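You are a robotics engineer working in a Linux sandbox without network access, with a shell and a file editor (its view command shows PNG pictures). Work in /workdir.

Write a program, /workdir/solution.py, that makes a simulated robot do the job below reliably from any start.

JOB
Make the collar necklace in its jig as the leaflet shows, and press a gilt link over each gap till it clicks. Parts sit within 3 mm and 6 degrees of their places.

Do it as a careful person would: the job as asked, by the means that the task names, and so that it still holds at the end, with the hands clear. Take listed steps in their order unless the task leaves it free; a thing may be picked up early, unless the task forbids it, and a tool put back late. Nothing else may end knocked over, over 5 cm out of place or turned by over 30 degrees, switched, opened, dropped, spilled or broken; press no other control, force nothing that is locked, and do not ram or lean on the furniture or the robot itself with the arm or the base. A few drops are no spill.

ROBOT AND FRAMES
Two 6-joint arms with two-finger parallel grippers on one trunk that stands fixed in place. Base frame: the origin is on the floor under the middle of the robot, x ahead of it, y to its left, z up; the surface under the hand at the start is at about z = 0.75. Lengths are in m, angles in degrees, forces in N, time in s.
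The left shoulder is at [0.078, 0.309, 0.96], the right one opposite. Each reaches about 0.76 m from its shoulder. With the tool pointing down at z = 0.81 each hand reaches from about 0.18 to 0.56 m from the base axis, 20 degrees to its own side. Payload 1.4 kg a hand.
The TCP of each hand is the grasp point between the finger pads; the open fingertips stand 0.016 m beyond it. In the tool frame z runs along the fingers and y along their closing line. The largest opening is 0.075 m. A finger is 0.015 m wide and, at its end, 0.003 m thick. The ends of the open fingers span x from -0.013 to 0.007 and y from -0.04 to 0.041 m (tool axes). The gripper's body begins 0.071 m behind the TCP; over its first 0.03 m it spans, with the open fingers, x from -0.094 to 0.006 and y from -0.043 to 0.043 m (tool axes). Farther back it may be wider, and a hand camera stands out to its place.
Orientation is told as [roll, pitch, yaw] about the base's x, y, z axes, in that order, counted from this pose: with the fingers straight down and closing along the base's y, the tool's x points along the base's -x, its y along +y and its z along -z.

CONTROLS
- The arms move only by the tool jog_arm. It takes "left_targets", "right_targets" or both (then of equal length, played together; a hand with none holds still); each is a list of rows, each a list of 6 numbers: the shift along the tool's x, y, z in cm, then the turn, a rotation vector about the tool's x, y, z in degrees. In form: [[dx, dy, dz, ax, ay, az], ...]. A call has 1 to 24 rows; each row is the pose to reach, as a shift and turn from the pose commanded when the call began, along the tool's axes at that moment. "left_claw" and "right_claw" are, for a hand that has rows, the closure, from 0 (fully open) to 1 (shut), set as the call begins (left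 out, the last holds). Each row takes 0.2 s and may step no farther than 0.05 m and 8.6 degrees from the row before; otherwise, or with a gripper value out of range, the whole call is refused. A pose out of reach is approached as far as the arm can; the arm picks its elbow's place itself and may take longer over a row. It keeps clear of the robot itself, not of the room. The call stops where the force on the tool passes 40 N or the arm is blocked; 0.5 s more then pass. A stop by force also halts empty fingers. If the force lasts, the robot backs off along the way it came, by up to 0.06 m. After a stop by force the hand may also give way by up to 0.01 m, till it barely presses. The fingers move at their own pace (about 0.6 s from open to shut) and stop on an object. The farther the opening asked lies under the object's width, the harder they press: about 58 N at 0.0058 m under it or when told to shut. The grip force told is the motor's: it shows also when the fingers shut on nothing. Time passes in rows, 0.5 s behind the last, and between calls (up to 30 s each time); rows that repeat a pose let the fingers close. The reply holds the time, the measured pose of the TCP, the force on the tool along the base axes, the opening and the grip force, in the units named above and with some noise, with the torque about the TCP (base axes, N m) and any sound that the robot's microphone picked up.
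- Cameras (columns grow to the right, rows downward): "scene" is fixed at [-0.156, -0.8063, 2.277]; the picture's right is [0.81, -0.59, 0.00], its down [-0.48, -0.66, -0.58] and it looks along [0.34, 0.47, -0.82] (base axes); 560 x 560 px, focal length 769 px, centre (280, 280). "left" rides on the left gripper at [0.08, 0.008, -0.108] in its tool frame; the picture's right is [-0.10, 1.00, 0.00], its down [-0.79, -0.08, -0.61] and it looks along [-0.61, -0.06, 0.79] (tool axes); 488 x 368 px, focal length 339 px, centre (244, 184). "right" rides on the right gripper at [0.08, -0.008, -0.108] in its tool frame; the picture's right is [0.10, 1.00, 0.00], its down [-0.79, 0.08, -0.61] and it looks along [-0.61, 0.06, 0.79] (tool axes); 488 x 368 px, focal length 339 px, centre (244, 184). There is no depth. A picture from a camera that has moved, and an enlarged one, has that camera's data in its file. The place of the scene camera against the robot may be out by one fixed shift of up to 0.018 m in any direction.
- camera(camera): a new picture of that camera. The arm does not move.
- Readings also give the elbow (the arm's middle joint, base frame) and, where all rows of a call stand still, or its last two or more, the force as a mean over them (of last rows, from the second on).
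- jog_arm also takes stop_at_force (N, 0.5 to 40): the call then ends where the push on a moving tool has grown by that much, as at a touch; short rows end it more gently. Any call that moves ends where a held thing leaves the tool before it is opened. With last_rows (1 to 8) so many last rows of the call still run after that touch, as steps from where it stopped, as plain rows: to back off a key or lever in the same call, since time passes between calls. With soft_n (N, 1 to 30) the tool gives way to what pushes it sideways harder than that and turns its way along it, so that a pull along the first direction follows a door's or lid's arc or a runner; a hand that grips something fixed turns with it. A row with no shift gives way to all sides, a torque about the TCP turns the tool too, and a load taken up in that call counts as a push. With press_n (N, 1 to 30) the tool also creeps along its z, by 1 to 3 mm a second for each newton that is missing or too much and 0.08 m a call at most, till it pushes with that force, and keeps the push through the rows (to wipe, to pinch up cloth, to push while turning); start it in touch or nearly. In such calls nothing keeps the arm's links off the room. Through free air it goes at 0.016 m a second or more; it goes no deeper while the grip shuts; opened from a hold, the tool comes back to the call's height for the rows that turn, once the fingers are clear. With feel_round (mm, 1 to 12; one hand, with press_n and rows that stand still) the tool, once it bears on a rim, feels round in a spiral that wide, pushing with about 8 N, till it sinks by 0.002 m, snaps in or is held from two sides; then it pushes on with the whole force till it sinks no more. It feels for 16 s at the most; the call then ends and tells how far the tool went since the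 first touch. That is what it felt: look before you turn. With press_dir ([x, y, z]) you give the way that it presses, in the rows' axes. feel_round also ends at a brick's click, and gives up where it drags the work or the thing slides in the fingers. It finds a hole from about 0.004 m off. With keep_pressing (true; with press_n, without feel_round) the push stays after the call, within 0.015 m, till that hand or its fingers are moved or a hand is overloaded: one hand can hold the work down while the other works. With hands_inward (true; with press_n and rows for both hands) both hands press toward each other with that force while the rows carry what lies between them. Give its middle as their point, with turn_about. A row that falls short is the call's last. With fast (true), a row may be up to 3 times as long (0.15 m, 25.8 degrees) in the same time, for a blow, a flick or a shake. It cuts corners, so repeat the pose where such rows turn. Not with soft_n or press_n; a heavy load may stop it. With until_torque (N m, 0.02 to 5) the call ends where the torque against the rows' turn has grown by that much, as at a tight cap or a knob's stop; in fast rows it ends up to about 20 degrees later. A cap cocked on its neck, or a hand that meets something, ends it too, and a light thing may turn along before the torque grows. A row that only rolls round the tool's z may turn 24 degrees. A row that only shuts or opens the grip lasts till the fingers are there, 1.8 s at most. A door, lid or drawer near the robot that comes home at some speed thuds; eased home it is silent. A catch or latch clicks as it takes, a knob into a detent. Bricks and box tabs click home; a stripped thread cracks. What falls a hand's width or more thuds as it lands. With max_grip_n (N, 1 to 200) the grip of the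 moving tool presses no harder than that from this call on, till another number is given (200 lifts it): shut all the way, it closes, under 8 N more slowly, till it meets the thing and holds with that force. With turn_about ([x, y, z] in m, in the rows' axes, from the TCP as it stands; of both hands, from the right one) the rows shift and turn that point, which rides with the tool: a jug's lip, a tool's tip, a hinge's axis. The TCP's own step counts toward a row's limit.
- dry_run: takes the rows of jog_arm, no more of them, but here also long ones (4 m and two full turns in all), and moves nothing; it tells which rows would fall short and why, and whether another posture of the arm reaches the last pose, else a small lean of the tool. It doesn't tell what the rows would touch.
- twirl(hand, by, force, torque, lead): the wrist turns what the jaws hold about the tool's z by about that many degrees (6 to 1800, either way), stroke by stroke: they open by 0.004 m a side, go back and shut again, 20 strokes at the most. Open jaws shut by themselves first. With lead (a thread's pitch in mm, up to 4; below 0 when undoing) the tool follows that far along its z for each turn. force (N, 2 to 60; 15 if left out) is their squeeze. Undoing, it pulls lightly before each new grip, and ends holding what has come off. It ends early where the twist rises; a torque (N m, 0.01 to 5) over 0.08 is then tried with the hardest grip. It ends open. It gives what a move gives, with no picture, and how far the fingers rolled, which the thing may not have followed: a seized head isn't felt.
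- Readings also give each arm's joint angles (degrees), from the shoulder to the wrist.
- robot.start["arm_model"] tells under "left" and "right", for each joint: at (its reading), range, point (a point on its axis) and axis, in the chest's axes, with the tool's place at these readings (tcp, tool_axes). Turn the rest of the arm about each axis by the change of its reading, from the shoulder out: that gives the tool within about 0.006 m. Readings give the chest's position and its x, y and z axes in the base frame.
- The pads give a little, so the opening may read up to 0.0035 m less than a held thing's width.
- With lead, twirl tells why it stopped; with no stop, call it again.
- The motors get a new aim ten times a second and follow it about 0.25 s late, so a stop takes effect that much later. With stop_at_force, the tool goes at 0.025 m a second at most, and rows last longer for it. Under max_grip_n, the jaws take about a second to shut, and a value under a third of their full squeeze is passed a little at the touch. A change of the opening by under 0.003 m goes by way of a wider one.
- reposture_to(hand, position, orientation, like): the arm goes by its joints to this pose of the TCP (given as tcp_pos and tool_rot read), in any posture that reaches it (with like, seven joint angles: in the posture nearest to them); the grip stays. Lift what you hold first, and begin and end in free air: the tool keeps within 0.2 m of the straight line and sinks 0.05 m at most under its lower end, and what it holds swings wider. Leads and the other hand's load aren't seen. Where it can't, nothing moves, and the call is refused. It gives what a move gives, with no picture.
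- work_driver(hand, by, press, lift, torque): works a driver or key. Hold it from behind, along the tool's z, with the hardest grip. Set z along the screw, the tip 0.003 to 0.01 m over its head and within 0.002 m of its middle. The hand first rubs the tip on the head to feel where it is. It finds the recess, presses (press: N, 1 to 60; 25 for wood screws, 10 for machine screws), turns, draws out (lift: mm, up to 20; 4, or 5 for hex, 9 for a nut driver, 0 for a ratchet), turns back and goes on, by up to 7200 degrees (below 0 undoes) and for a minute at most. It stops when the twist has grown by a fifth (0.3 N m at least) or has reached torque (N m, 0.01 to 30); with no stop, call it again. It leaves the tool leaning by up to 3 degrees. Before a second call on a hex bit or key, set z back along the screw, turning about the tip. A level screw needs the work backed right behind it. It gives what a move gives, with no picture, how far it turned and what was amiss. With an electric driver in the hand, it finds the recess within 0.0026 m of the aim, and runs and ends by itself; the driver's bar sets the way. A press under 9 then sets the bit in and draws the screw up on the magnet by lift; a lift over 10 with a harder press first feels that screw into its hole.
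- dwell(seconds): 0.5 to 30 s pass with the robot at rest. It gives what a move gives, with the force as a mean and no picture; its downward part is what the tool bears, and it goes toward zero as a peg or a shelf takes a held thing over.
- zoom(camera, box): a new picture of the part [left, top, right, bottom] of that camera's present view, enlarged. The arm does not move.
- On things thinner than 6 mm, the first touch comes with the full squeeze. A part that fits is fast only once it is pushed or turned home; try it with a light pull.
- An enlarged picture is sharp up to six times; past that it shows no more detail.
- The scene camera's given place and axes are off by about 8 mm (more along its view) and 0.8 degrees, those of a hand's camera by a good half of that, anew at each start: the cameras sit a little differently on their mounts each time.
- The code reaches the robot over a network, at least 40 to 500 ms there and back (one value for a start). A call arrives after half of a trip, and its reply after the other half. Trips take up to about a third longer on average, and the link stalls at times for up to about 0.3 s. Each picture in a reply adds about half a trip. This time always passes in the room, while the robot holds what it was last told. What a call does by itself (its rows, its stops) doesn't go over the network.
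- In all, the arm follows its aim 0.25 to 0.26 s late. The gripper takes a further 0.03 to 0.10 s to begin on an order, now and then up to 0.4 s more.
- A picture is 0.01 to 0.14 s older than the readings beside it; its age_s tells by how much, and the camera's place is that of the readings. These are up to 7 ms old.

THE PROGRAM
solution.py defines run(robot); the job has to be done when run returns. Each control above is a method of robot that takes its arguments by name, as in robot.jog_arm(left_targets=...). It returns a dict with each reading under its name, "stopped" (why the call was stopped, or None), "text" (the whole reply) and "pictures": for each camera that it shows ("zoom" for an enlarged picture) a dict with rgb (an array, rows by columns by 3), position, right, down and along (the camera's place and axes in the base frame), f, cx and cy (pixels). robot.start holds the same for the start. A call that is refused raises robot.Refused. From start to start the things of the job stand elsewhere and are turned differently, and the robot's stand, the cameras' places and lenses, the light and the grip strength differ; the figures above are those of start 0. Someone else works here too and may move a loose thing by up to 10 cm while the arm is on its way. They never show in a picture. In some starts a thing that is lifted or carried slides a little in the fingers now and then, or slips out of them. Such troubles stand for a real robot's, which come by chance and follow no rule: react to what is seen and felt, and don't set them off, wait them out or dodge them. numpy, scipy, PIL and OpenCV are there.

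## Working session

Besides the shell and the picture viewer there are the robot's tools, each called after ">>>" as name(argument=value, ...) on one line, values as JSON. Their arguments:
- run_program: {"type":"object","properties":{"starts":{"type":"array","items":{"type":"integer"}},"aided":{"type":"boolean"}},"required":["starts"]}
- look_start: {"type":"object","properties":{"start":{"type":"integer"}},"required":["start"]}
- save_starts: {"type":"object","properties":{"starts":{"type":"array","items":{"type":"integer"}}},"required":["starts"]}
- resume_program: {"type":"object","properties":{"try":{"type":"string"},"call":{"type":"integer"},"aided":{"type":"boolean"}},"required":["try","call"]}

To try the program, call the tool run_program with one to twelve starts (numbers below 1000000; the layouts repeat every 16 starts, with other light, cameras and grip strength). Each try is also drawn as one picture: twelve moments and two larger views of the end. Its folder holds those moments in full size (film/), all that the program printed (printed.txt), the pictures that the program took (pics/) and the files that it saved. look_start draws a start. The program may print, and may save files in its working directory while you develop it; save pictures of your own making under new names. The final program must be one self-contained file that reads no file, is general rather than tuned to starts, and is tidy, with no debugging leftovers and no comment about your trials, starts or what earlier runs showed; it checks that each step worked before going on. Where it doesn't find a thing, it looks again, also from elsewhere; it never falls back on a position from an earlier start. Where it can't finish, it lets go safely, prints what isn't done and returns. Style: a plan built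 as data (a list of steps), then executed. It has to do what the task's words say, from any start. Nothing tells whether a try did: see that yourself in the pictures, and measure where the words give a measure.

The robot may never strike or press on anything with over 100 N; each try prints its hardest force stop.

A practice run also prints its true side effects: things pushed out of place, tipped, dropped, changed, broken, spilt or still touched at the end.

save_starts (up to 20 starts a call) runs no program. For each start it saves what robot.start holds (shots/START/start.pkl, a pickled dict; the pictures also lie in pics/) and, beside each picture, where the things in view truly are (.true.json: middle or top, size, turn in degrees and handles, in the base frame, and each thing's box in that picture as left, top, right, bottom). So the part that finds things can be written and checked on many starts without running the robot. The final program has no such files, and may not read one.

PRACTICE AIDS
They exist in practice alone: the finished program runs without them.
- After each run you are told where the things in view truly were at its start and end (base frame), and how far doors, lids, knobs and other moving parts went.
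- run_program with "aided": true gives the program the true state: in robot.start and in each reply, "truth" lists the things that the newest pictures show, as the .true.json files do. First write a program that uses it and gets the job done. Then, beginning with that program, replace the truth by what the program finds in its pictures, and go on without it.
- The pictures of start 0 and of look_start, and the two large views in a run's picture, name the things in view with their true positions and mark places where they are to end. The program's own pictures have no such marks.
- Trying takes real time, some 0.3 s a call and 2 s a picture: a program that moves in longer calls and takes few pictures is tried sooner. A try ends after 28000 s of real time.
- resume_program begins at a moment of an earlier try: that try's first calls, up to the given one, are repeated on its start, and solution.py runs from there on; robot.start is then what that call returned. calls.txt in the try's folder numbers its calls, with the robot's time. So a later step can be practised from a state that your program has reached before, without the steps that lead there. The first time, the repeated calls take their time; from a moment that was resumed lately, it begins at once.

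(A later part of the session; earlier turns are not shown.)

View /workdir/pics/a.png

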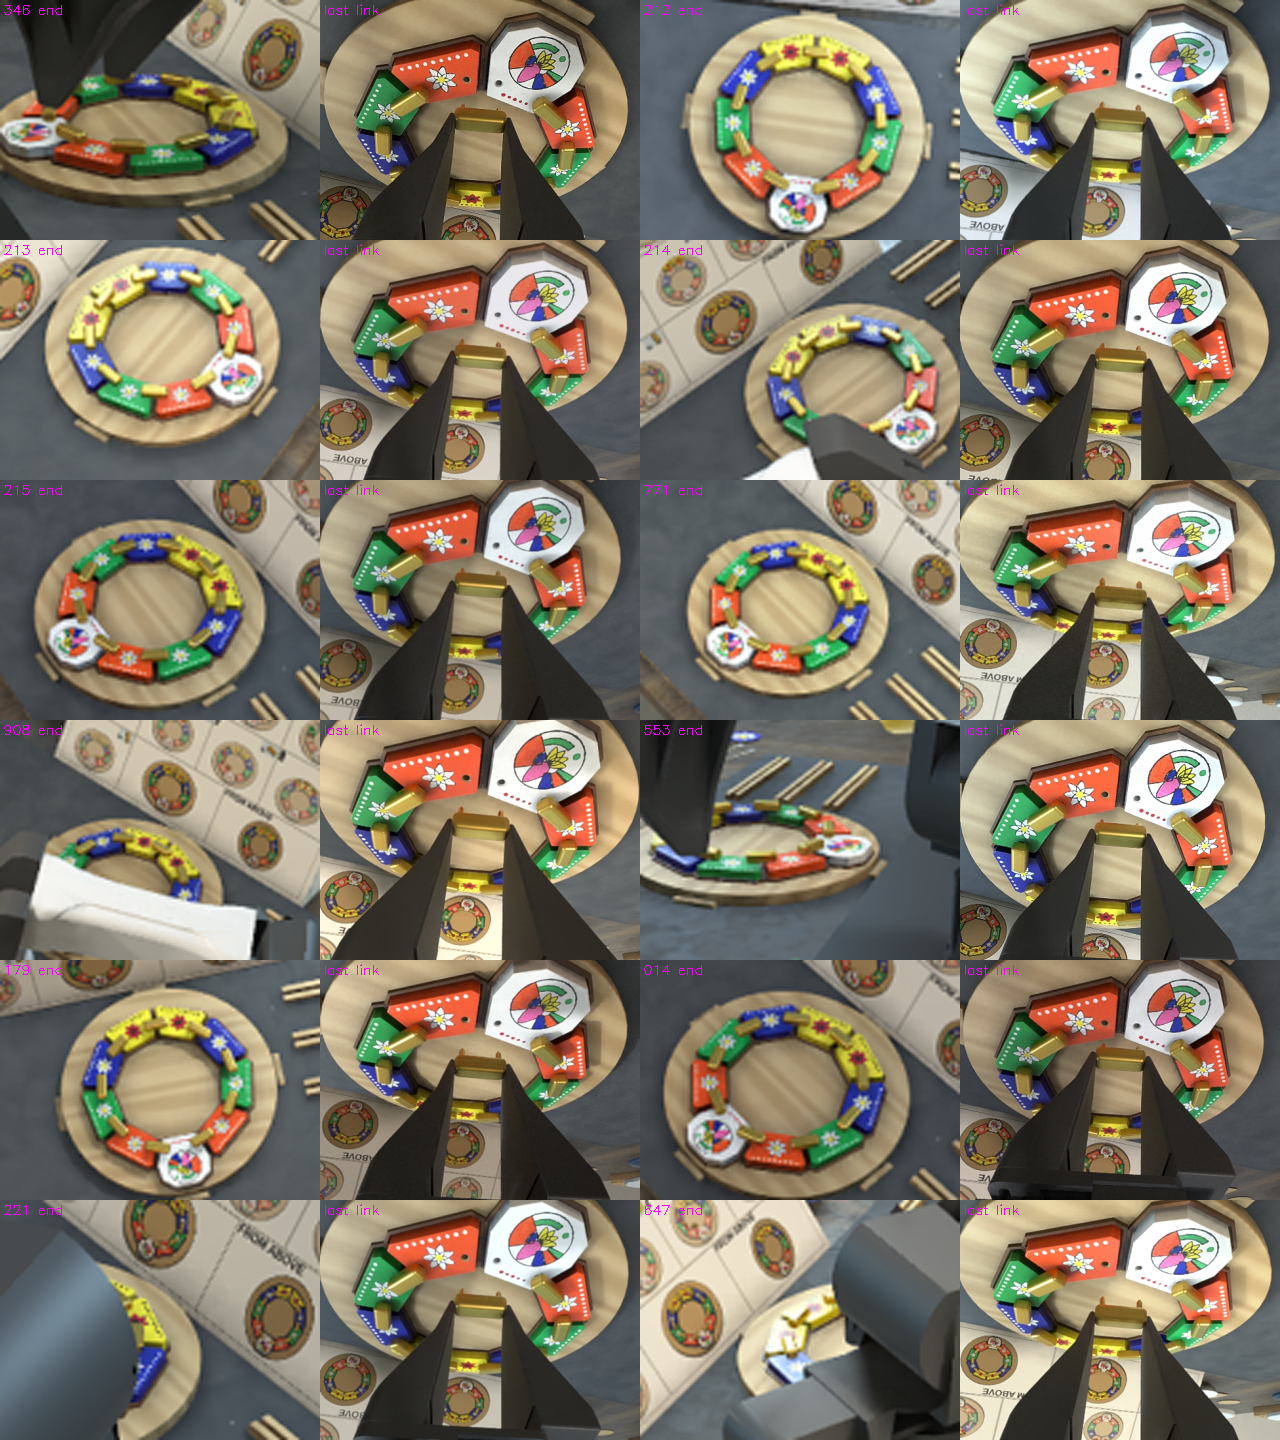

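```bash
cd /workdir; cat src/g_job.py
```

```text
# ------------------------------------------------------------------------------------ doing the work

GRIP_FORCE = 25
TRIES = 8
# Tries at a link's holes: how far ahead to aim, and how near its seat the link has to sink before it is pressed.
PEG_TRIES = np.array([(0, 4.9), (2, 4.9), (-2, 4.9), (0.7, 5.1), (-0.7, 5.1), (-2.5, 5.6), (2.5, 5.6)]) * MM


class Job(Bench):
    """The actions of the plan."""

    def __init__(self, robot):
        super().__init__(robot)
        self.troubles = (Setback, robot.Refused, ValueError, cv2.error)
        self.held = None  # the part in the active hand, with its pose in the tip's frame
        self.taken = None  # its pose there when it was taken, or when it was last seen to have slid
        self.last_move = None
        self.penalties = {kind: np.zeros((2, len(grasps.tip))) for kind, grasps in GRASPS.items()}

    def loose(self, kind):
        """The known parts of a kind that are not yet seated, the last seen first."""
        return [part for part in reversed(self.parts) if part.kind == kind and part.bearing is None]

    def seated(self, bearing):
        return next((part for part in self.parts if part.bearing == bearing), None)

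    @property
    def clicks(self):
        return sum(arm.clicks for arm in self.arms)

    @property
    def fast_links(self):
        return self.clicks - sum(arm.pops for arm in self.arms)

    # -- taking and putting down

    def choose(self, kind, bearing):
        """The next move toward a seat; a part that lies loose on the jig is dealt with first."""
        goal = seat_of(kind, bearing) @ toe_in(kind)
        lengthwise = GRASPS[kind].width > 1.5 * SHAPES[kind].size[Y]

        def plan(planner, part, skew=0.0):
            penalties = self.penalties[kind] + np.where(lengthwise & (skew != 0), np.inf, 0)
            return planner(self.arms, Part(kind, yawed(part.pose, skew)), goal, self.relief(part), penalties)

        parts = sorted(self.loose(kind), key=lambda p: (norm(p.place[:2]) > JIG_RADIUS, plan(direct_move, p)[0].cost))
        for skew, part in itertools.product(np.array([0, 15, -15, 30, -30, 45, -45]) * DEG, parts):
            move = plan(next_move, part, skew)._replace(part=part, skew=skew)
            if np.isfinite(move.cost):
                note('MOVE', kind, bearing, describe(move))
                return move
        for part in self.loose(kind):
            self.forget(part)
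        raise Setback('no such part was found within reach')

    def pick(self, move):
        """Looks at the part once more from just above it, takes it and checks how it sits in the fingers."""
        arm, part = move.arm, move.part
        grasp, width, _ = (column[move.grasp] for column in GRASPS[part.kind])
        tip, self.last_move = yawed(part.pose, move.skew) @ grasp, move
        up = unit(UP - tip[:3, Y] * tip[Z, Y])
        self.take_turn(arm)
        arm.calibrate()
        arm.take_up_aim()
        arm.travel(arm.joints_for(arm.lifted(tip, HOVER * up)), self.airspace(), width + move.spare)
        shot = arm.shoot(part.place, 0.12)
        self.forget(part)
        self.discount_known([shot])
        doubt, hidden = spread((3, 3, 1), (0.3, 0.3, 3)), self.relief().hides
        fit = max((fit_part(part.kind, part.pose, doubt, [shot], reaches, hidden) for reaches in (NEAR, AROUND)),
                  key=lambda f: f.share)
        note('hover', mm(motion_between(part.pose, fit.pose)), versus(part.kind, fit))
        if fit.share < 0.55:
            raise Setback('the part is no longer where it was')
        part.pose = yawed(fit.pose, move.skew)
        tip = part.pose @ grasp
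        arm.settle(shift(*up * 0.012) @ tip, move.spare / MM / 6, 3, tries=4)
        arm.settle(tip, 1.3, 0.8)
        note('at grasp', mm(motion_between(tip, arm.tip)))
        if norm(motion_between(tip, arm.tip)[:3]) > 3 * MM:
            raise Setback('something keeps the fingers from the part')
        arm.set_jaws(0.0, max_grip_n=GRIP_FORCE)
        note('gripped', round(arm.opening / MM, 1), mm(motion_between(tip, arm.tip)))
        if abs(arm.opening - width) > 4.5 * MM:
            arm.set_jaws(width + move.spare)
            raise Setback('the fingers did not close on the part as meant')
        self.taken = inv(arm.tip) @ part.pose
        self.taken[Y, 3] = inv(grasp)[Y, 3]
        self.held = Part(part.kind, self.taken)
        arm.slide(arm.lifted(tip, HOVER * up), 8 * MM)
        self.check_hold(0.1)

    def check_hold(self, width):
        """Measures how the held part sits in the fingers; gives the picture, with the part blanked."""
        arm, kind, before = self.active, self.held.kind, self.taken
        if arm.opening < 4 * MM:
            raise Setback('the part has slipped out of the fingers')
        shot = arm.shoot((arm.tip @ before)[:3, 3], width)
        views = [shot.seen_from(shot.tip)]
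        fit = fit_part(kind, before, spread((1, 0.5, 1), (1, 2, 1)), views, NEAR)

        def merit(slid):
            return slid.share - 0.22 - 0.3 * norm(motion_between(before, slid.pose)[3:])

        if fit.share < 0.78:  # it may have slid, or turned between the pads
            guesses = turn(Y, np.array([0, -15, 15, -35, 35]) * DEG) @ before
            doubt = spread((3, 0.5, 3), (1, 5, 1))
            slid = max((fit_part(kind, guess, doubt, views, FAR) for guess in guesses), key=merit)
            if merit(slid) > fit.share:
                fit, self.taken = slid, slid.pose
        note('hold', mm(motion_between(before, fit.pose)), versus(kind, fit._replace(pose=shot.tip @ fit.pose)))
        if fit.share < 0.3:
            raise Setback('the part is not seen in the fingers')
        self.held.pose = fit.pose
        shot.blank(*Part(kind, shot.tip @ fit.pose).solids)
        return shot

    def tip_for(self, goal):
        """The hand's pose that puts the held part at a goal, a little tilted if the hand cannot be there otherwise."""
        arm, relief, middle = self.active, self.relief(), shift(*self.held.place)
        for tilt in np.array([0, 2, -2, 4, -4, 6, -6]) * DEG:
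            tip = goal @ inv(self.held.pose) @ middle @ turn(Y, tilt) @ inv(middle)
            gap = min(hand_gap(relief, tip, arm.opening, 0), arm.body_gap(relief, tip, arm.opening))
            if arm.ease(tip) > 0 and gap > -2.5 * MM:
                return tip
        raise Setback('the part has slid too far in the fingers')

    def carry_over(self, tip):
        arm = self.active
        arm.travel(arm.joints_for(arm.lifted(tip, HOVER * UP)), self.airspace(), load=np.vstack(self.held.solids))

    def let_go(self):
        """Eases off, opens as wide as there is room for and lifts the hand."""
        arm, relief = self.active, self.relief()
        arm.ease_off()
        roomy = hand_gap(relief, shift(z=MM) @ arm.tip, arm.opening + SPARES[0], 1) > 0
        arm.set_jaws(arm.opening + (SPARES[0] if roomy else RELEASE_SPARE))
        self.held = None
        self.hints.append(arm.tip[:2, 3])
        arm.rise(HOVER)

    def put_aside(self, move):
        """Puts the held part down with the hand turned as planned, and sees how it has come to lie."""
        arm, goal, meant = self.active, move.goal, Part(self.held.kind, move.goal)
        planned = goal @ GRASPS[meant.kind].tip[move.grasp]
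        self.carry_over(planned)
        with contextlib.suppress(Setback):
            self.check_hold(0.1)
        actual = Part(meant.kind, planned @ self.held.pose)
        tip = shift(*(meant.place - actual.place)[:2], meant.bottom - actual.bottom) @ planned
        between_rails = self.ground.height(meant.place, 4) - meant.bottom > 3 * MM
        arm.settle(shift(z=9 * MM) @ tip, 0.8, 1.5)
        if meant.kind == 'link' and goal[Z, Z] > 0.7 and between_rails:
            arm.wiggle_down(shift(z=-MM) @ tip, 3 * MM * np.cross(goal[:3, X], UP))
        else:
            arm.slide(shift(z=-MM) @ tip, 2 * MM)
        self.let_go()
        self.examine(meant.kind, meant.place)

    def put_down_here(self):
        """Lowers the held part on to whatever is under it."""
        arm, relief = self.active, self.relief()
        under_part = relief.gap(carried(arm.tip, np.vstack(self.held.solids))).min()
        arm.slide(shift(z=-min(under_part, hand_gap(relief, arm.tip, arm.opening, 1))) @ arm.tip)
        self.let_go()

    def fetch(self, kind, bearing):
        """Brings a part over its seat, taking it anew on the way if the hand cannot seat it otherwise."""
        for _ in range(8):
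            if self.missing() - self.unfound and self.hints:
                self.search(self.hints[-1] + lattice(-0.1, 0.1, -0.1, 0.1))
            if self.missing() - self.unfound or not self.loose(kind):
                self.survey()
            self.hints = []
            move = self.choose(kind, bearing)
            self.pick(move)
            if move.final:
                self.carry_over(self.tip_for(move.goal))
                return move.goal
            self.put_aside(move)
        raise Setback('the part could not be turned the right way')

    # -- seating

    def jig_in(self, shot, least_share=0.35):
        """The shift and turn by which a shot shows the jig, with its plaques, away from where it is thought to be."""
        relief, plaques = self.relief(), [part for part in self.parts if part.bearing in POCKETS]

        def find_edges(shot, pose, reach):
            def hidden(test):
                return lambda points, eye: test(carried(JIG @ inv(pose), points), eye)

            found = [rim_edges(shot, pose, reach, hidden(relief.hides))]
            for part in plaques:
                local = inv(JIG) @ part.pose
                edges = outline_edges(shot, pose @ local, reach, part.kind, SHAPES[part.kind],
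                                      hidden(relief.hides_in_pocket))
                found.append(edges._replace(points=carried(local, edges.points)))
            return Edges(*(np.concatenate(column) for column in zip(*found)))

        fit = refine(JIG, spread((2, 2, 1), (0.2, 0.2, 0.5)), [shot], find_edges, (5, 3, 2, 1.2, 1))
        note('jig', mm(motion_between(JIG, fit.pose)), round(fit.matched), fit.in_sight)
        if fit.share < least_share:
            raise Setback('the jig is not seen where it should be')
        self.active.note_sighting(shot, fit)
        return fit.pose @ inv(JIG)

    def jig_views(self, point, width=0.22):
        return [shot.seen_from(self.jig_in(shot, 0)) for shot in self.close_ups(point, width)]

    def line_up(self, goal, way_in):
        """Brings the held part to the start of its way in, by a picture; gives the hand's pose at the end of it."""
        arm = self.active
        arm.slide(shift(*way_in[:2], HOVER) @ goal @ inv(self.held.pose))
        tip = self.jig_in(self.check_hold(0.18)) @ self.tip_for(goal)
        arm.settle(shift(*way_in) @ tip, 0.8, 1.2)
        note('over', mm(motion_between(shift(*way_in) @ tip, arm.tip)))
        return tip

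    def sits(self, kind, bearing, shots):
        """Whether shots show a part in its seat, and the fit that says so."""
        seat, corners = seat_of(kind, bearing), SHAPES[kind].solids[0]
        fit = fit_part(kind, seat, spread(3, 5), shots, hidden=self.relief(self.seated(bearing)).hides_in_pocket)
        note('SEAT', mm(motion_between(np.eye(4), inv(seat) @ fit.pose)), versus(kind, fit))
        out_by = norm(carried(fit.pose, corners) - carried(seat, corners), axis=1).max()
        return fit.share > 0.5 and out_by < (3.5 if kind == 'link' else 2.2) * MM, fit

    def confirm_seat(self, kind, bearing):
        """Looks from two sides at the part that was let go at a seat, and notes where it is."""
        seat = seat_of(kind, bearing)
        sits, fit = self.sits(kind, bearing, self.jig_views(seat[:3, 3]))
        if sits:
            self.parts.append(Part(kind, seat, bearing))
            return
        if fit.share > 0.7:
            self.parts.append(Part(kind, fit.pose))
        else:
            self.examine(kind, seat[:3, 3])
        raise Setback('the part does not sit in its place')

    def lay(self, kind, bearing):
        """Sets a plaque's inner edge down inside its pocket, slides it home and lets the outer edge fall."""
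        goal, seat = self.fetch(kind, bearing), seat_of(kind, bearing)
        arm, sideways, outward = self.active, seat[:3, X], seat[:3, Y]
        tip = self.line_up(goal, 4 * MM * outward + [0, 0, 5 * MM])
        arm.slide(shift(*4 * MM * outward[:2], -2.5 * MM) @ tip, 2 * MM)
        note('down', mm(motion_between(shift(*4 * MM * outward) @ tip, arm.tip)))
        shove = np.outer([0, 0, 0.2, 0.2, -0.2, -0.2, 0, 0], sideways) - np.outer([0, 0.3, 0.7, 1, 1, 1, 1, 1], outward)
        for newtons in (1.9, 3.2):
            if (tip - arm.tip)[:3, 3] @ outward < MM:
                arm.push(tip, newtons * (shove - [0, 0, 0.6]))
        self.let_go()
        self.confirm_seat(kind, bearing)

    def inspect(self):
        """Looks over all the plaques, and lays anew any that has left its pocket."""
        shots = self.jig_views(JIG[:3, 3], 0.3)
        for bearing, kind in POCKETS.items():
            if self.seated(bearing) and not self.sits(kind, bearing, shots)[0]:
                self.forget(self.seated(bearing))
                self.confirm_seat(kind, bearing)
            if not self.seated(bearing):
                self.lay(kind, bearing)

    def feel_holes(self, tip, ahead):
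        """Lowers the held link, brushing its pegs lightly to and fro over the holes; gives the way left to go."""
        arm, rows = self.active, np.arange(24)
        arm.wiggle_down(shift(z=3 * MM) @ tip, 2.5 * MM * ahead)
        note('down', mm(motion_between(tip, arm.tip)))
        if arm.tip[Z, 3] - tip[Z, 3] > 4 * MM:
            sway = np.interp(rows, (0, 12, 22), (0.1, 0.7, 0))
            arm.push(shift(z=6 * MM) @ tip, np.c_[sway * np.cos(rows), sway * np.sin(rows), -0.7 - 0.04 * rows])
        return arm.tip[Z, 3] - tip[Z, 3]

    def press_home(self, clicks):
        """Presses, harder each time, till more than so many clicks are heard; gives False if the hand skids instead."""
        arm, start = self.active, self.active.tip
        for depth in (0.02, 0.035):
            if self.clicks == clicks:
                arm.slide(shift(z=-depth) @ start, 4 * MM)
                note('pressed', mm(motion_between(start, arm.tip)))
            if self.clicks == clicks and norm((arm.tip - start)[:2, 3]) > 0.21 * depth:
                arm.ease_off()
                return False
        return True

    def tamp(self, bearing):
        """Presses with the shut fingers on a link that sits in its holes."""
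        seat = seat_of('link', bearing)
        costs = np.array([access_costs(arm, TAMPS, seat[None], self.relief(), 0)[0] for arm in self.arms])
        if not np.isfinite(costs.min()):
            raise Setback('neither hand can press on the link')
        which, way = np.unravel_index(costs.argmin(), costs.shape)
        arm, tip = self.arms[which], seat @ TAMPS.tip[way]
        note('tamp', bearing, arm.name, costs.min())
        self.take_turn(arm)
        arm.travel(arm.joints_for(shift(z=0.02) @ tip), self.airspace(), 0.0)
        arm.settle(self.jig_in(arm.shoot(seat[:3, 3], 0.18)) @ tip, 0.9, 1.5)
        self.press_home(self.clicks)
        arm.ease_off()
        arm.rise(HOVER)

    def join(self, kind, bearing):
        """Puts a link's pegs into the holes beside a gap and presses it till it clicks."""
        if self.seated(bearing):
            return
        goal, clicks, fast = self.fetch(kind, bearing), self.clicks, self.fast_links
        ahead = unit(self.active.tip[:3, X] * [1, 1, 0])  # the way in which the camera judges worst
        for offset, entered in PEG_TRIES:
            tip = self.line_up(shift(*offset * ahead) @ goal, (0, 0, PEG_LENGTH + 2 * MM))
            if (self.feel_holes(tip, ahead) < entered or self.clicks > clicks) and self.press_home(clicks):
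                break
        else:
            raise Setback('the pegs do not find the holes')
        self.let_go()
        if self.fast_links > fast:
            self.parts.append(Part(kind, seat_of(kind, bearing), bearing))
            return
        self.confirm_seat(kind, bearing)
        for _ in range(2):
            if self.fast_links <= fast:
                self.tamp(bearing)
        if self.clicks == clicks:
            self.forget(self.seated(bearing))
            self.examine(kind, goal[:3, 3])
            raise Setback('the link does not click')

    def secure(self):
        """Presses the links again, one after the other, as long as one has been heard to come out."""
        gaps = [step.bearing for step in PLAN if step.action == 'join']
        for gap in gaps:
            if self.fast_links < len(gaps):
                self.tamp(gap)
        if self.fast_links < len(gaps):
            raise Setback('a link has come out and does not click again')

    def withdraw(self):
        self.take_turn(None)

    # -- setbacks

    def recover(self):
        """Empties the hand after a setback; a part that is still held goes back to where it came from."""
        arm, move, self.last_move = self.active, self.last_move, None
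        if move:
            tips = GRASPS[move.part.kind].tip
            alike = norm((tips - tips[move.grasp])[:, :3, :3], axis=(1, 2)) < 0.15
            self.penalties[move.part.kind][self.arms.index(move.arm), alike] += 2
        if self.held:
            arm.ease_off()
            self.hints.append(arm.tip[:2, 3])
            if arm.opening < 4 * MM:
                self.held = None
            elif move:
                self.put_aside(move._replace(goal=move.part.pose))
            else:
                self.put_down_here()

    def carry_out(self, step):
        """Tries a step until it has worked; tells whether it has."""
        for _ in range(TRIES):
            try:
                self.recover()
                getattr(self, step.action)(*(value for value in step[1:] if value is not None))
                self.last_move = None
                return True
            except self.troubles as trouble:
                note('SETBACK', *step, trouble, '' if isinstance(trouble, Setback) else traceback.format_exc())
                print(f'{in_words(step)}: {trouble}')
        return False


def in_words(step):
    return ' '.join(str(value) for value in step if value is not None)


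def run(robot):
    job = Job(robot)
    for index, step in enumerate(PLAN):
        note(job, step)
        if not job.carry_out(step):
            print('Not done:', '; '.join(in_words(undone) for undone in PLAN[index:-1]))
            job.carry_out(PLAN[-1])
            return
    print('Done: nine plaques lie in their pockets and nine links have clicked.')
```

```bash
cd /workdir; cat src/f_plan.py; cat runs/031_start3908/printed.txt runs/031_start4553/printed.txt runs/031_start8647/printed.txt; cat dev/near.py
```

```text
# ------------------------------------------------------------------------------------ choosing moves

# One pick and place: grasp is an index into GRASPS, spare what the jaws open beyond the part's
# width, and goal where the part is let go: its seat if final, else a place to take it anew from.
# With a skew the hand comes at the part askew, and its closing jaws turn the part by that angle.
Move = namedtuple('Move', 'cost part arm grasp spare goal final skew', defaults=(0.0,))
SPARES = (14 * MM, 8 * MM)
RELEASE_SPARE = 6 * MM
HOVER = 0.032
REGRASP_COST = 6


def access_costs(arm, grasps, poses, relief, spare):
    """For each pose of a part and each grasp: how awkward the hand's place is; inf if it cannot be there."""
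    costs = np.full((len(poses), len(grasps.tip)), np.inf, np.float32)
    upward = np.einsum('pi,gij->pgj', poses[:, Z, :3], grasps.tip[:, :3, :3])
    downward = (upward[..., Z] < -0.5) & (abs(upward[..., Y]) < 0.65)
    for width in np.unique(grasps.width):
        open_above = abs(poses[:, Z, X, None]) < (0.3 if width == LINK_SIZE[Z] else np.inf)  # between the pegs
        pose, grasp = np.nonzero(downward & open_above & (grasps.width == width))
        tips = poses[pose] @ grasps.tip[grasp]
        keep = relief.gap(carried(tips, HAND_CORNERS + [0, width / 2, 0])).min(1) > 0
        keep[keep] = arm.ease(tips[keep]) > 3 * DEG
        pose, grasp, tips = pose[keep], grasp[keep], tips[keep]
        low_and_high = shift(z=[[0], [HOVER]]) @ tips
        ease = arm.ease(low_and_high).min(0)
        tight, loose = (np.minimum(hand_gap(relief, tips, width, margin), hand_gap(relief, tips, width + spare, margin))
                        for margin in (1, 4))
        room = arm.body_gap(relief, low_and_high, width + spare)
        cost = ramp(tight, 2 * MM, 0) + 1.5 * ramp(loose, 0, -2 * MM) + 1.5 * ramp(ease, 15 * DEG, 3 * DEG)
        cost += 25 * ramp(tight, 0.5 * MM, -MM) + 25 * ramp(room, 0.012, 0).mean(0) + grasps.cost[grasp] / 2
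        costs[pose, grasp] = np.where((tight > -MM) & (room[0] > 2 * MM) & (ease > 3 * DEG), cost, np.inf)
    return costs


def seating_costs(arm, kind, seats, relief):
    """As access_costs(); a link is best held with its pegs in view, a plaque with no finger beside a neighbour."""
    tips = GRASPS[kind].tip
    lean = np.arcsin(tips[:, Z, X].clip(-1, 1)) / DEG + (22 if kind == 'link' else 5)
    crowding = 0 if kind == 'link' else 8 * abs(tips[:, X, Y])
    return access_costs(arm, GRASPS[kind], seats, relief, RELEASE_SPARE) + (lean / 20) ** 2 + crowding


def thinned(poses, distance):
    kept = []
    for pose in poses:
        if all(norm(pose[:2, 3] - other[:2, 3]) > distance for other in kept):
            kept.append(pose)
    return np.array(kept).reshape(-1, 4, 4)


def stopovers(part, relief):
    """Ways to put a part down on a free place: the poses it rests in, and those to let it go in, with their risks."""
    kind, upended = part.kind, abs(part.pose[Z, X]) > 0.5
    x, y = grid((-0.135, -0.1, -0.07, 0, 0.07), np.outer(np.arange(0.11, 0.34, 0.025), (1, -1)).ravel())
    places = np.r_[JIG[None][:kind != 'link'], shift(x, y, BOARD_Z)]
    room = 28 if kind == 'link' else 42

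    def crowding(poses):
        distances = norm(poses[:, None, :3, 3] - np.reshape(relief.loose, (-1, 3)), axis=2).min(1, initial=1)
        return 4 * ramp(distances / MM, room + 35, room + 10)

    places = places[relief.gap(places[:, :3, 3], room) > -MM]
    places = thinned(places[np.argsort(crowding(places) > 1, kind='stable')], 0.09)
    places = (places[:, None] @ turn(Z, np.arange(0, 360, 30) * DEG)).reshape(-1, 4, 4)
    faces = {90: (0, 12, 22), -90: (0, -12, -22), 180: (0,)} if kind == 'link' else {0: (0, -10, 10, -20, 20)}
    for roll, leans in faces.items():
        ways = [(lying(kind, roll + lean), (lean / 15) ** 2) for lean in leans]
        if upended:  # it is left to fall over; from its pegs it falls on to a side
            ways += [(lying(kind, start, rise), 3 if start == roll else 6) for start in {roll, 0} for rise in (-45, 45)]
        yield places @ lying(kind, roll), [(places @ way, risk + crowding(places)) for way, risk in ways]
    if kind == 'link':
        slots = shift(*grid(SLOT_XS, np.arange(SLOT_YS[0] + 0.02, SLOT_YS[1] - 0.019, 0.01)), RAIL_Z)
        ends = carried(slots, np.array([(0, -0.012, 0), (0, 0.012, 0)]))
        slots = thinned(slots[relief.gap(ends, 16).min(1) > -MM], 0.055)
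        slots = (slots[:, None] @ shift(z=LINK_SIZE[Z] / 2) @ turn(Z, [np.pi / 2, -np.pi / 2])).reshape(-1, 4, 4)
        yield slots, [(slots @ shift(z=-6 * MM) @ turn(X, lean * DEG) @ shift(z=9 * MM),
                       (lean / 16) ** 2 + crowding(slots)) for lean in range(-30, 31, 10)]


def direct_move(arms, part, seat, relief, penalties):
    """The cheapest way to take a part straight to its seat; also the costs of its two halves for each arm and grasp."""
    seats = seat @ turn(Z, [0, np.pi] if part.kind == 'link' else [0])
    picks = np.array([[access_costs(arm, GRASPS[part.kind], part.pose[None], relief, spare)[0] + rank for arm in arms]
                      for rank, spare in enumerate(SPARES)]) + penalties
    puts = np.array([seating_costs(arm, part.kind, seats, relief) for arm in arms]).swapaxes(0, 1)
    return cheapest_move(arms, part, picks, puts, seats, True), picks, puts.min(0)


def cheapest_move(arms, part, picks, puts, goals, final):
    total = picks.min(0) + puts.min(0)
    arm, grasp = np.unravel_index(total.argmin(), total.shape)
    return Move(total.min(), part, arms[arm], grasp, SPARES[picks[:, arm, grasp].argmin()],
                goals[puts[:, arm, grasp].argmin()], final)


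def next_move(arms, part, seat, relief, penalties):
    """The first move of the cheapest way to a part's seat, with up to four stopovers."""
    direct, picks, onward = direct_move(arms, part, seat, relief, penalties)
    if direct.cost < REGRASP_COST:
        return direct

    def costs(poses, spare):
        return np.stack([access_costs(arm, GRASPS[part.kind], poses, relief, spare) for arm in arms], 1)

    goals, puts, retakes = [], [], []
    for rests, releases in stopovers(part, relief):
        retake = costs(rests, SPARES[0])
        for poses, risk in releases:
            goals.append(poses)
            puts.append(costs(poses, RELEASE_SPARE) + risk[:, None, None] + REGRASP_COST)
            retakes.append(retake)
    goals, puts, retakes = (np.concatenate(column) for column in (goals, puts, retakes))
    if not len(goals):
        return direct
    for _ in range(4):
        by_stopover = puts + (retakes + onward).min((1, 2), keepdims=True)
        onward = np.minimum(onward, by_stopover.min(0))
    return min(direct, cheapest_move(arms, part, picks, by_stopover, goals, False), key=lambda move: move.cost)


join link -80: the right arm was stopped on its way
join link -160: the part is not seen in the fingers
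Done: nine plaques lie in their pockets and nine links have clicked.
lay red 140: the left arm was stopped on its way
lay red 140: the part is not seen in the fingers
Done: nine plaques lie in their pockets and nine links have clicked.
Done: nine plaques lie in their pockets and nine links have clicked.
import glob,sys,cv2,numpy as np,json
from view import mont
ims=[];lab=[]
P=np.array([float(x) for x in sys.argv[2].split(',')]); r=float(sys.argv[3])
for run in sys.argv[1].split(','):
  d='/workdir/runs/'+run.replace('_','_start')
  for f in sorted(glob.glob(d+'/pics/*.png'),key=lambda s:int(s.split('/')[-1].split('_')[0])):
    j=json.load(open(f[:-3]+'json'))
    if 'position' not in j: continue
    if len(sys.argv)>5 and int(f.split("/")[-1].split("_")[0])<int(sys.argv[5]): continue
    v=P-j['position']; c=np.array([v@j['right'],v@j['down'],v@j['along']])
    if c[2]<.05 or c[2]>float(sys.argv[4]): continue
    u=c[:2]/c[2]*j['f']+[j['cx'],j['cy']]; im=cv2.imread(f)[...,::-1]
    if j['f']/c[2]>r and 0<u[0]<im.shape[1] and 0<u[1]<im.shape[0]:
        ims.append(cv2.resize(im,(400,300),interpolation=cv2.INTER_AREA)); lab.append(run+' '+f.split('/')[-1][:-4])
print(len(ims)); mont(ims[:15],'a',3,lab,1)
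```

```bash
cd /workdir; ls runs/031_start3908; for s in 3908 4553; do echo == $s; grep -n -i "stop\|left the\|thud\|slip" runs/031_start$s/calls.txt | cut -c1-400 | head; done; head -5 runs/031_start3908/calls.txt | cut -c1-400
```

```text
calls.txt
film
film.png
pics
printed.txt
solution.py
== 3908
== 4553
1 3.0 s jog_arm
2 6.1 s jog_arm
3 10.3 s jog_arm
4 10.8 s camera
5 11.5 s camera
```

```bash
cd /workdir; cat src/e_bench.py; sed -n 1,140p src/a_geom.py
```

```text
# ------------------------------------------------------------------------- getting to know the bench

class Part:
    """A plaque or link that has been found; bearing is that of its seat, once it sits there."""

    def __init__(self, kind, pose, bearing=None):
        self.kind, self.pose, self.bearing = kind, pose, bearing

    @property
    def place(self):
        return self.pose[:3, 3]

    @property
    def bottom(self):
        return np.vstack(self.solids)[:, Z].min()

    @property
    def solids(self):
        return [carried(self.pose, solid) for solid in SHAPES[self.kind].solids]

    def covers(self, point):
        outline = cv2.convexHull(np.float32(self.solids[0][:, :2] / MM))
        return cv2.pointPolygonTest(outline, tuple(point[:2] / MM), True) > -6


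KIT = Counter(step.kind for step in PLAN if step.kind)
SEARCH_AREAS = (lattice(-0.2, 0.19, -0.46, 0.42), lattice(0.23, -0.21, 0.46, -0.54))  # each in the order of search
ROOM_TINT, WOOD_TINT = (1.045, 1, 0.87), (1.11, 1, 0.77)  # what each camera's colours are balanced to
LEAFLET = np.array([(x, y, z) for x, z in ((0.137, 0.76), (0.29, 1.02)) for y in (-0.185, 0.245)])


class Bench:
    """Both arms, what is known of the things on the table, and the ways to find out more."""

    def __init__(self, robot):
        self.left, self.right = self.arms = Arm(robot, 'left', 1), Arm(robot, 'right', -1)
        self.parts = []
        self.hints = []  # places where a part has gone missing
        self.unfound = KIT  # what the last survey has left missing
        self.active = None
        self.ground = None

    def relief(self, without=None):
        return self.ground.with_parts(part for part in self.parts if part is not without)

    def airspace(self):
        """The relief, raised to the height of any part that has not been found."""
        return self.ground.with_parts(self.parts, floor=BOARD_Z + 0.02)

    def park(self, arm):
        """Takes an arm up and out to its own side."""
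        rest = np.array([60 * arm.side, -8, 108, 76, 0, 0]) * DEG
        if self.ground is None:
            arm.sweep(np.linspace(arm.aim, rest, 40))
        else:
            arm.travel(rest, self.airspace())

    def take_turn(self, arm):
        if self.active not in (None, arm):
            self.park(self.active)
        self.active = arm

    def calibrate(self):
        for arm in self.arms:
            self.park(arm)
        for arm in self.arms:
            self.take_turn(arm)
            if not arm.sightings:
                self.first_sighting(arm)
            tried = [posture for posture, _, _ in arm.sightings]
            while (len(arm.sightings) < 11 or arm.mount is arm.told_mount) and len(tried) < 24:
                arm.calibrate()
                self.ground = Relief.of_bench(arm.base @ inv(arm.told_base))
                if len(arm.sightings) >= 4 and arm.mount is arm.told_mount:
                    self.find_fingers(arm)
                room = 0.06 if arm.mount is arm.told_mount else 0.03
                tips, _ = arm.viewpoints(JIG[:3, 3], self.ground, (0.22, 0.28, 0.35, 0.43), (5, 20, 35, 45, 55),
                                         (-30, 0, 30), 0.25, room)
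                postures = arm.joints_for(tips)
                novelty = norm((postures[:, None] - tried) * [2.5, 1.5, 1, 1, 1, 0.6], axis=2).min(1)
                tried.append(postures[novelty.argmax()])
                arm.travel(tried[-1], self.ground)
                shot = arm.shoot()
                arm.note_sighting(shot, search_jig(shot, JIG, 0.06, np.arange(-10, 11, 5) * DEG))
            if len(arm.sightings) < 7 or arm.mount is arm.told_mount:
                raise Setback(f'the {arm.name} camera does not show the jig and the fingers well enough')
            arm.calibrate()
            note(arm.name, mm(arm.errors.base), arm.errors.joints / DEG, np.std([mm(motion_between(JIG, arm.tip_at(q) @ arm.camera_mount @ K)) for q, K, _ in arm.sightings], 0))
        left, right = self.left.anchor, self.right.anchor
        place = shift(*(left + right) / 2) @ turn(Z, -np.arctan2(*left - right)) @ shift(-ANCHOR[X])
        self.left.robot_place = self.right.robot_place = place
        self.ground = Relief.of_bench(place)
        note('place', mm(motion_between(np.eye(4), place)))

    def first_sighting(self, arm):
        """Looks for the jig from high above the table ahead, and takes the colour balance from its wood."""
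        for x, y in ((0.43, 0), (0.5, -0.08), (0.35, 0.08), (0.5, 0.15), (0.35, -0.15)):
            point = np.array([x, y, JIG_Z])
            tips, _ = arm.viewpoints(point, Relief(np.zeros(Relief.CELLS, np.float32)), (0.42, 0.46), (35, 42, 50),
                                     above=0.2)
            postures = arm.joints_for(tips)
            arm.sweep(np.linspace(arm.aim, postures[arm.ease(tips).argmax()], 40), opening=0.0)
            shot = arm.shoot()
            average = shot.rgb[shot.free > 0].mean(0)
            arm.balance = arm.balance * ROOM_TINT * np.clip(average[1], 105, 145) / average
            shot = arm.shoot()
            fit = search_jig(shot, shift(*point), 0.16, np.arange(-20, 20, 5) * DEG)
            turned = [refine(fit.pose @ turn(Z, k * 40 * DEG), spread(5, 2), [shot], rim_edges, (1.5,))
                      for k in (0, 1, -1)]
            fit = max(turned, key=lambda f: f.matched - 0.5 * f.in_sight + 4 * (f is turned[0]))
            if arm.note_sighting(shot, fit):
                wood = sample(shot.rgb, shot.project(carried(fit.pose, level(circle(0.08, 99), 0)))[None])
                colour = np.median(wood[likeness('wood', wood) > 0.5], axis=0)
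                arm.balance = arm.balance * WOOD_TINT * colour[1] / colour
                base = JIG @ inv(fit.pose) @ arm.told_base
                arm.errors = arm.errors._replace(base=motion_between(arm.told_base, base))
                return
        raise Setback(f'the {arm.name} camera does not find the jig')

    def find_fingers(self, arm):
        """Measures where the fingertips are in the camera, against the bright wood of the jig."""
        tips, views = arm.viewpoints(JIG[:3, 3], self.ground, (0.2, 0.22, 0.25, 0.3), (20, 30, 40, 50, 60),
                                     above=0.08, room=0.025)
        cost = norm(views, axis=1) / unit(views)[:, Z] ** 0.5
        arm.travel(arm.joints_for(tips[cost.argmin()]), self.ground)
        shots = []
        for opening in (0.06, 0.04, 0.02):
            arm.set_jaws(opening)
            shot = arm.shoot(carried(arm.tip, np.array([[0, 0, -0.01]]))[0], 0.11)
            shot.pose, shot.free = arm.told_mount, np.ones_like(shot.free)
            shots.append(shot)

        def find_edges(shot, pose, reach):
            fingers = Shape(finger_solids(shot.opening, 1), None, None)
            return outline_edges(shot, pose, reach, 'finger', fingers, lambda p, _: p[:, Z] < pose[Z, 3] - 0.016)

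        fit = refine(np.eye(4), spread(10, 0.01), shots, find_edges, (12, 8, 6, 4, 2, 1.5, 1, 0.6))
        if fit.matched > 0.6 * fit.in_sight:
            arm.mount = inv(fit.pose) @ arm.told_mount
        arm.set_jaws(0.0)

    # -- finding the parts

    def arm_near(self, point):
        """The arm that is best placed to look at a point, with the other one out of its way."""
        arm = min(self.arms, key=lambda a: norm((point - a.base[:3, 3])[:2]) - 0.1 * (a is self.active))
        self.take_turn(arm)
        return arm

    def go_look(self, arm, point, distances, slant, unlike=()):
        """Brings the camera to look at a point at about a slant, if asked from another side than earlier shots."""
        airspace = self.airspace()
        tips, views = arm.viewpoints(point, airspace, distances, (5, 15, 30, 45, 55), (-40, 0, 40), room=0.012)
        if not len(tips):
            raise Setback(f'the {arm.name} camera cannot be brought to look there')
        postures = arm.joints_for(tips)
        cost = abs(np.arccos(unit(views)[:, Z]) / DEG - slant) / 15 + 15 * norm(views, axis=1)
        cost += 0.5 * norm(postures - arm.aim, axis=1) + 0.3 * abs(postures[:, 4:]).sum(1)
        cost += 2 * ramp(arm.ease(tips), 10 * DEG, 2 * DEG)
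        cost += 5 * self.relief().hides(np.tile(point + [0, 0, 0.012], (len(views), 1)), point + views)
        over_beam = carried(inv(arm.robot_place), point + views * (BEAM_TOP - point[Z]) / views[:, Z:])
        cost += 5 * ramp(over_beam[:, X] - BEAM_FRONT, 0.015, -0.01)
        for shot in unlike:
            cost += 6 * ramp(unit(views) @ unit(shot.eye - point), 0.75 if shot is unlike[-1] else 0.95, 1)
        arm.travel(postures[cost.argmin()], airspace, opening=0.0)

    def close_ups(self, point, width=0.14, earlier=()):
        """Two enlarged pictures of a place, from different sides."""
        arm, shots = self.arm_near(point), []
        for slant in (15, 45):
            self.go_look(arm, point, (0.2, 0.24, 0.28, 0.34), slant, [*earlier, *shots])
            shots.append(arm.shoot(point, width))
        return shots

    def forget(self, part):
        self.parts.remove(part)
        self.hints.append(part.place[:2])

    def discount_known(self, shots):
        """Forgets the loose parts that are no longer in their places, and blanks the known ones in the shots."""
        for part in list(self.parts):
            shares = [colour_share(part.kind, part.pose, shot, self.ground.hides) for shot in shots]
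            if part.bearing is None and max((s for s in shares if s is not None), default=1) < 0.3:
                note('gone', part.kind, part.pose[:3, 3] / MM, shares)
                self.forget(part)
        self.blank_known(shots)

    def blank_known(self, shots):
        """Seated parts stay in view unless their like is sought, since something may have fallen on them."""
        for shot, part in itertools.product(shots, self.parts):
            if part.bearing is None or part.kind in self.missing():
                shot.blank(*part.solids)

    def examine(self, kind, point):
        """Looks closely for a part near a point, twice if in doubt, and adds it to the known ones."""
        shots, fits = [], []
        for _ in range(2):
            shots = self.close_ups(point, earlier=shots)
            self.discount_known(shots)
            relief = self.relief()
            spot = np.r_[point[:2], np.percentile(relief.height(point + level(circle(0.012), 0)), 30)]
            fits.append(recognise(kind, spot, shots, relief))
            note('examine', kind, (point / MM).round(), versus(kind, fits[-1]))
            point = fits[-1].pose[:3, 3]
            if not 0.45 < fits[-1].share < 0.75:
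                break
        fit = max(fits, key=lambda f: f.share)
        inside_another = relief.gap(fit.pose[:3, 3]) < min(self.ground.gap(fit.pose[:3, 3]), 0)
        if fit.share > (0.58 if kind == 'link' else 0.68) and fit.matched > 62 and not inside_another:
            self.parts.append(Part(kind, fit.pose))

    def missing(self):
        return KIT - Counter(part.kind for part in self.parts)

    def overviews(self, places):
        """Pictures from high up, until each of the places has been in plain view or has been looked for twice."""
        places, shots = level(places, BOARD_Z), []
        chances = np.where(self.ground.height(places, 4) > JIG_Z + 0.01, 0, 2)
        while chances.any():
            due = chances == chances.max()
            width, distances = (0.21, (0.38, 0.44)) if chances.max() == 2 else (0.13, (0.27, 0.33, 0.4))
            near = due & (abs(places - places[due][0]).max(1) < width)
            point = places[near].mean(0)
            arm = self.arm_near(point)
            with contextlib.suppress(Setback):
                self.go_look(arm, point, distances, 15)
            shot = arm.shoot()
            shot.blank(LEAFLET)
            shots.append(shot)
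            surroundings = shot.project(places[:, None] + level(circle(0.015, 6), 0)).clip(-1e4, 1e4)
            plain = (sample(shot.free, surroundings).min(1) > 0.99) & (unit(shot.eye - places)[:, Z] > 0.6)
            chances = np.where(plain, 0, chances - near)
        return shots

    def search(self, places):
        """Looks over some places, then closely at whatever may be a missing part."""
        shots = self.overviews(places)
        self.discount_known(shots)
        for kind in (*PAINTS, 'white', 'link'):
            leads = likely_spots(kind, shots, self.ground, self.hints) if self.missing()[kind] else []
            loose = [part for part in self.parts if part.bearing is None]
            leads = [lead for lead in leads if not any(part.covers(lead) for part in loose)]
            del leads[self.missing()[kind] + 3:]
            while best := range(min(self.missing()[kind], len(leads))):
                with contextlib.suppress(Setback):
                    self.examine(kind, leads.pop(min(best, key=lambda i: norm(leads[i] - self.active.tip[:3, 3]))))
            self.blank_known(shots)
        self.unfound = self.unfound & self.missing()

    def survey(self):
        """Checks that the known parts are still in their places, and finds the others."""
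        for places in SEARCH_AREAS * 2:
            self.search(places)
            if not self.missing():
                break
        self.unfound = self.missing()


"""Makes the collar necklace in its jig: nine plaques into their pockets, nine links over the gaps.

All work is planned in the work frame: the base frame's height, but with its origin under the jig's
middle and the big pocket toward -x. Each arm learns where it stands in that frame from pictures of
the jig. Poses are 4 x 4 matrices, lengths are metres and angles are radians.
"""
import contextlib
import copy
import itertools
from collections import Counter, namedtuple

import cv2
import numpy as np
from numpy.linalg import inv, norm
from scipy.optimize import least_squares
from scipy.spatial.transform import Rotation

MM, DEG = 0.001, np.pi / 180
X, Y, Z = 0, 1, 2
UP = np.array([0.0, 0.0, 1.0])

# ---------------------------------------------------------------------------------------- the plan

Step = namedtuple('Step', 'action kind bearing', defaults=(None, None))

# The leaflet's order. Bearings are degrees round the jig's middle; the big pocket is at 180.
PLAN = [
    Step('calibrate'),
    Step('survey'),
    Step('lay', 'white', 180),
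    Step('lay', 'red', 140), Step('lay', 'red', -140),
    Step('lay', 'green', 100), Step('lay', 'green', -100),
    Step('lay', 'blue', 60), Step('lay', 'blue', -60),
    Step('lay', 'yellow', 20), Step('lay', 'yellow', -20),
    Step('inspect'),
    Step('survey'),
    *(Step('join', 'link', gap) for gap in (160, 120, 80, 40, 0, -40, -80, -120, -160)),
    Step('secure'),
    Step('withdraw'),
]


class Setback(Exception):
    """An action did not turn out as meant; the step may be tried again."""


# ---------------------------------------------------------------------------------------- geometry

def turn(axis, angle):
    """Pose, or array of poses, turned about a coordinate axis."""
    angle = np.asarray(angle, float)
    pose = np.zeros(angle.shape + (4, 4)) + np.eye(4)
    i, j = (axis + 1) % 3, (axis + 2) % 3
    pose[..., i, i] = pose[..., j, j] = np.cos(angle)
    pose[..., j, i], pose[..., i, j] = np.sin(angle), -np.sin(angle)
    return pose


def shift(x=0.0, y=0.0, z=0.0):
    """Pose, or array of poses, shifted along the coordinate axes."""
    offset = np.stack(np.broadcast_arrays(x, y, z), -1)
    pose = np.zeros(offset.shape[:-1] + (4, 4)) + np.eye(4)
    pose[..., :3, 3] = offset
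    return pose


def carried(pose, points):
    """Points given in a pose's own frame, in the outer frame."""
    return points @ pose[..., :3, :3].swapaxes(-1, -2) + pose[..., None, :3, 3]


def nudged(pose, motion):
    """The pose shifted by motion[:3] and turned about its own origin by the vector motion[3:]."""
    result = shift(*(pose[:3, 3] + motion[:3]))
    result[:3, :3] = Rotation.from_rotvec(motion[3:6]).as_matrix() @ pose[:3, :3]
    return result


def yawed(pose, angle):
    """The pose turned about the vertical through its own origin."""
    return nudged(pose, np.r_[0, 0, 0, angle * UP])


def motion_between(start, end):
    """The motion, or array of motions, with which nudged() takes start to end."""
    spin = Rotation.from_matrix(end[..., :3, :3] @ start[..., :3, :3].swapaxes(-1, -2)).as_rotvec()
    return np.concatenate([end[..., :3, 3] - start[..., :3, 3], spin], -1)


def unit(vectors):
    return vectors / np.maximum(norm(vectors, axis=-1, keepdims=True), 1e-12)


def ramp(value, zero, one):
    return np.clip((value - zero) / (one - zero), 0, 1)


def grid(*axes):
    """Every combination of the given values, as one flat array for each axis."""
    return [a.ravel() for a in np.meshgrid(*axes, indexing='ij')]


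def spread(along_mm, about_deg):
    """Standard deviations of a pose, from millimetres and degrees."""
    return np.r_[np.full(3, MM) * along_mm, np.full(3, DEG) * about_deg]


def mirrored(half_mm):
    half = np.array(half_mm) * MM
    return np.r_[half, half[::-1] * [-1, 1]]


def rectangle(x0, x1, y0, y1):
    return np.array([[x0, y0], [x1, y0], [x1, y1], [x0, y1]])


def lattice(x0, x1, y0, y1):
    """Points some 4 cm apart all over a rectangle, row by row from y0 to y1."""
    y, x = grid(*(np.linspace(a, b, int(abs(b - a) / 0.04) + 1) for a, b in ((y0, y1), (x0, x1))))
    return np.c_[x, y]


def circle(radius, count=12):
    angle = np.arange(count) * 2 * np.pi / count
    return radius * np.c_[np.cos(angle), np.sin(angle)]


def widened(outline, margin):
    """A convex, anticlockwise outline with all its edges moved outward."""
    normal = unit(np.roll(outline, -1, 0) - outline)[:, ::-1] * [1, -1]
    before = np.roll(normal, 1, 0)
    return outline + margin * (normal + before) / (1 + (normal * before).sum(1))[:, None]


def level(outline, z):
    return np.c_[outline, np.full(len(outline), z)]


def along_edges(corners, pitch):
    """Points spread over the edges of a closed polygon, and the edge's direction at each."""
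```

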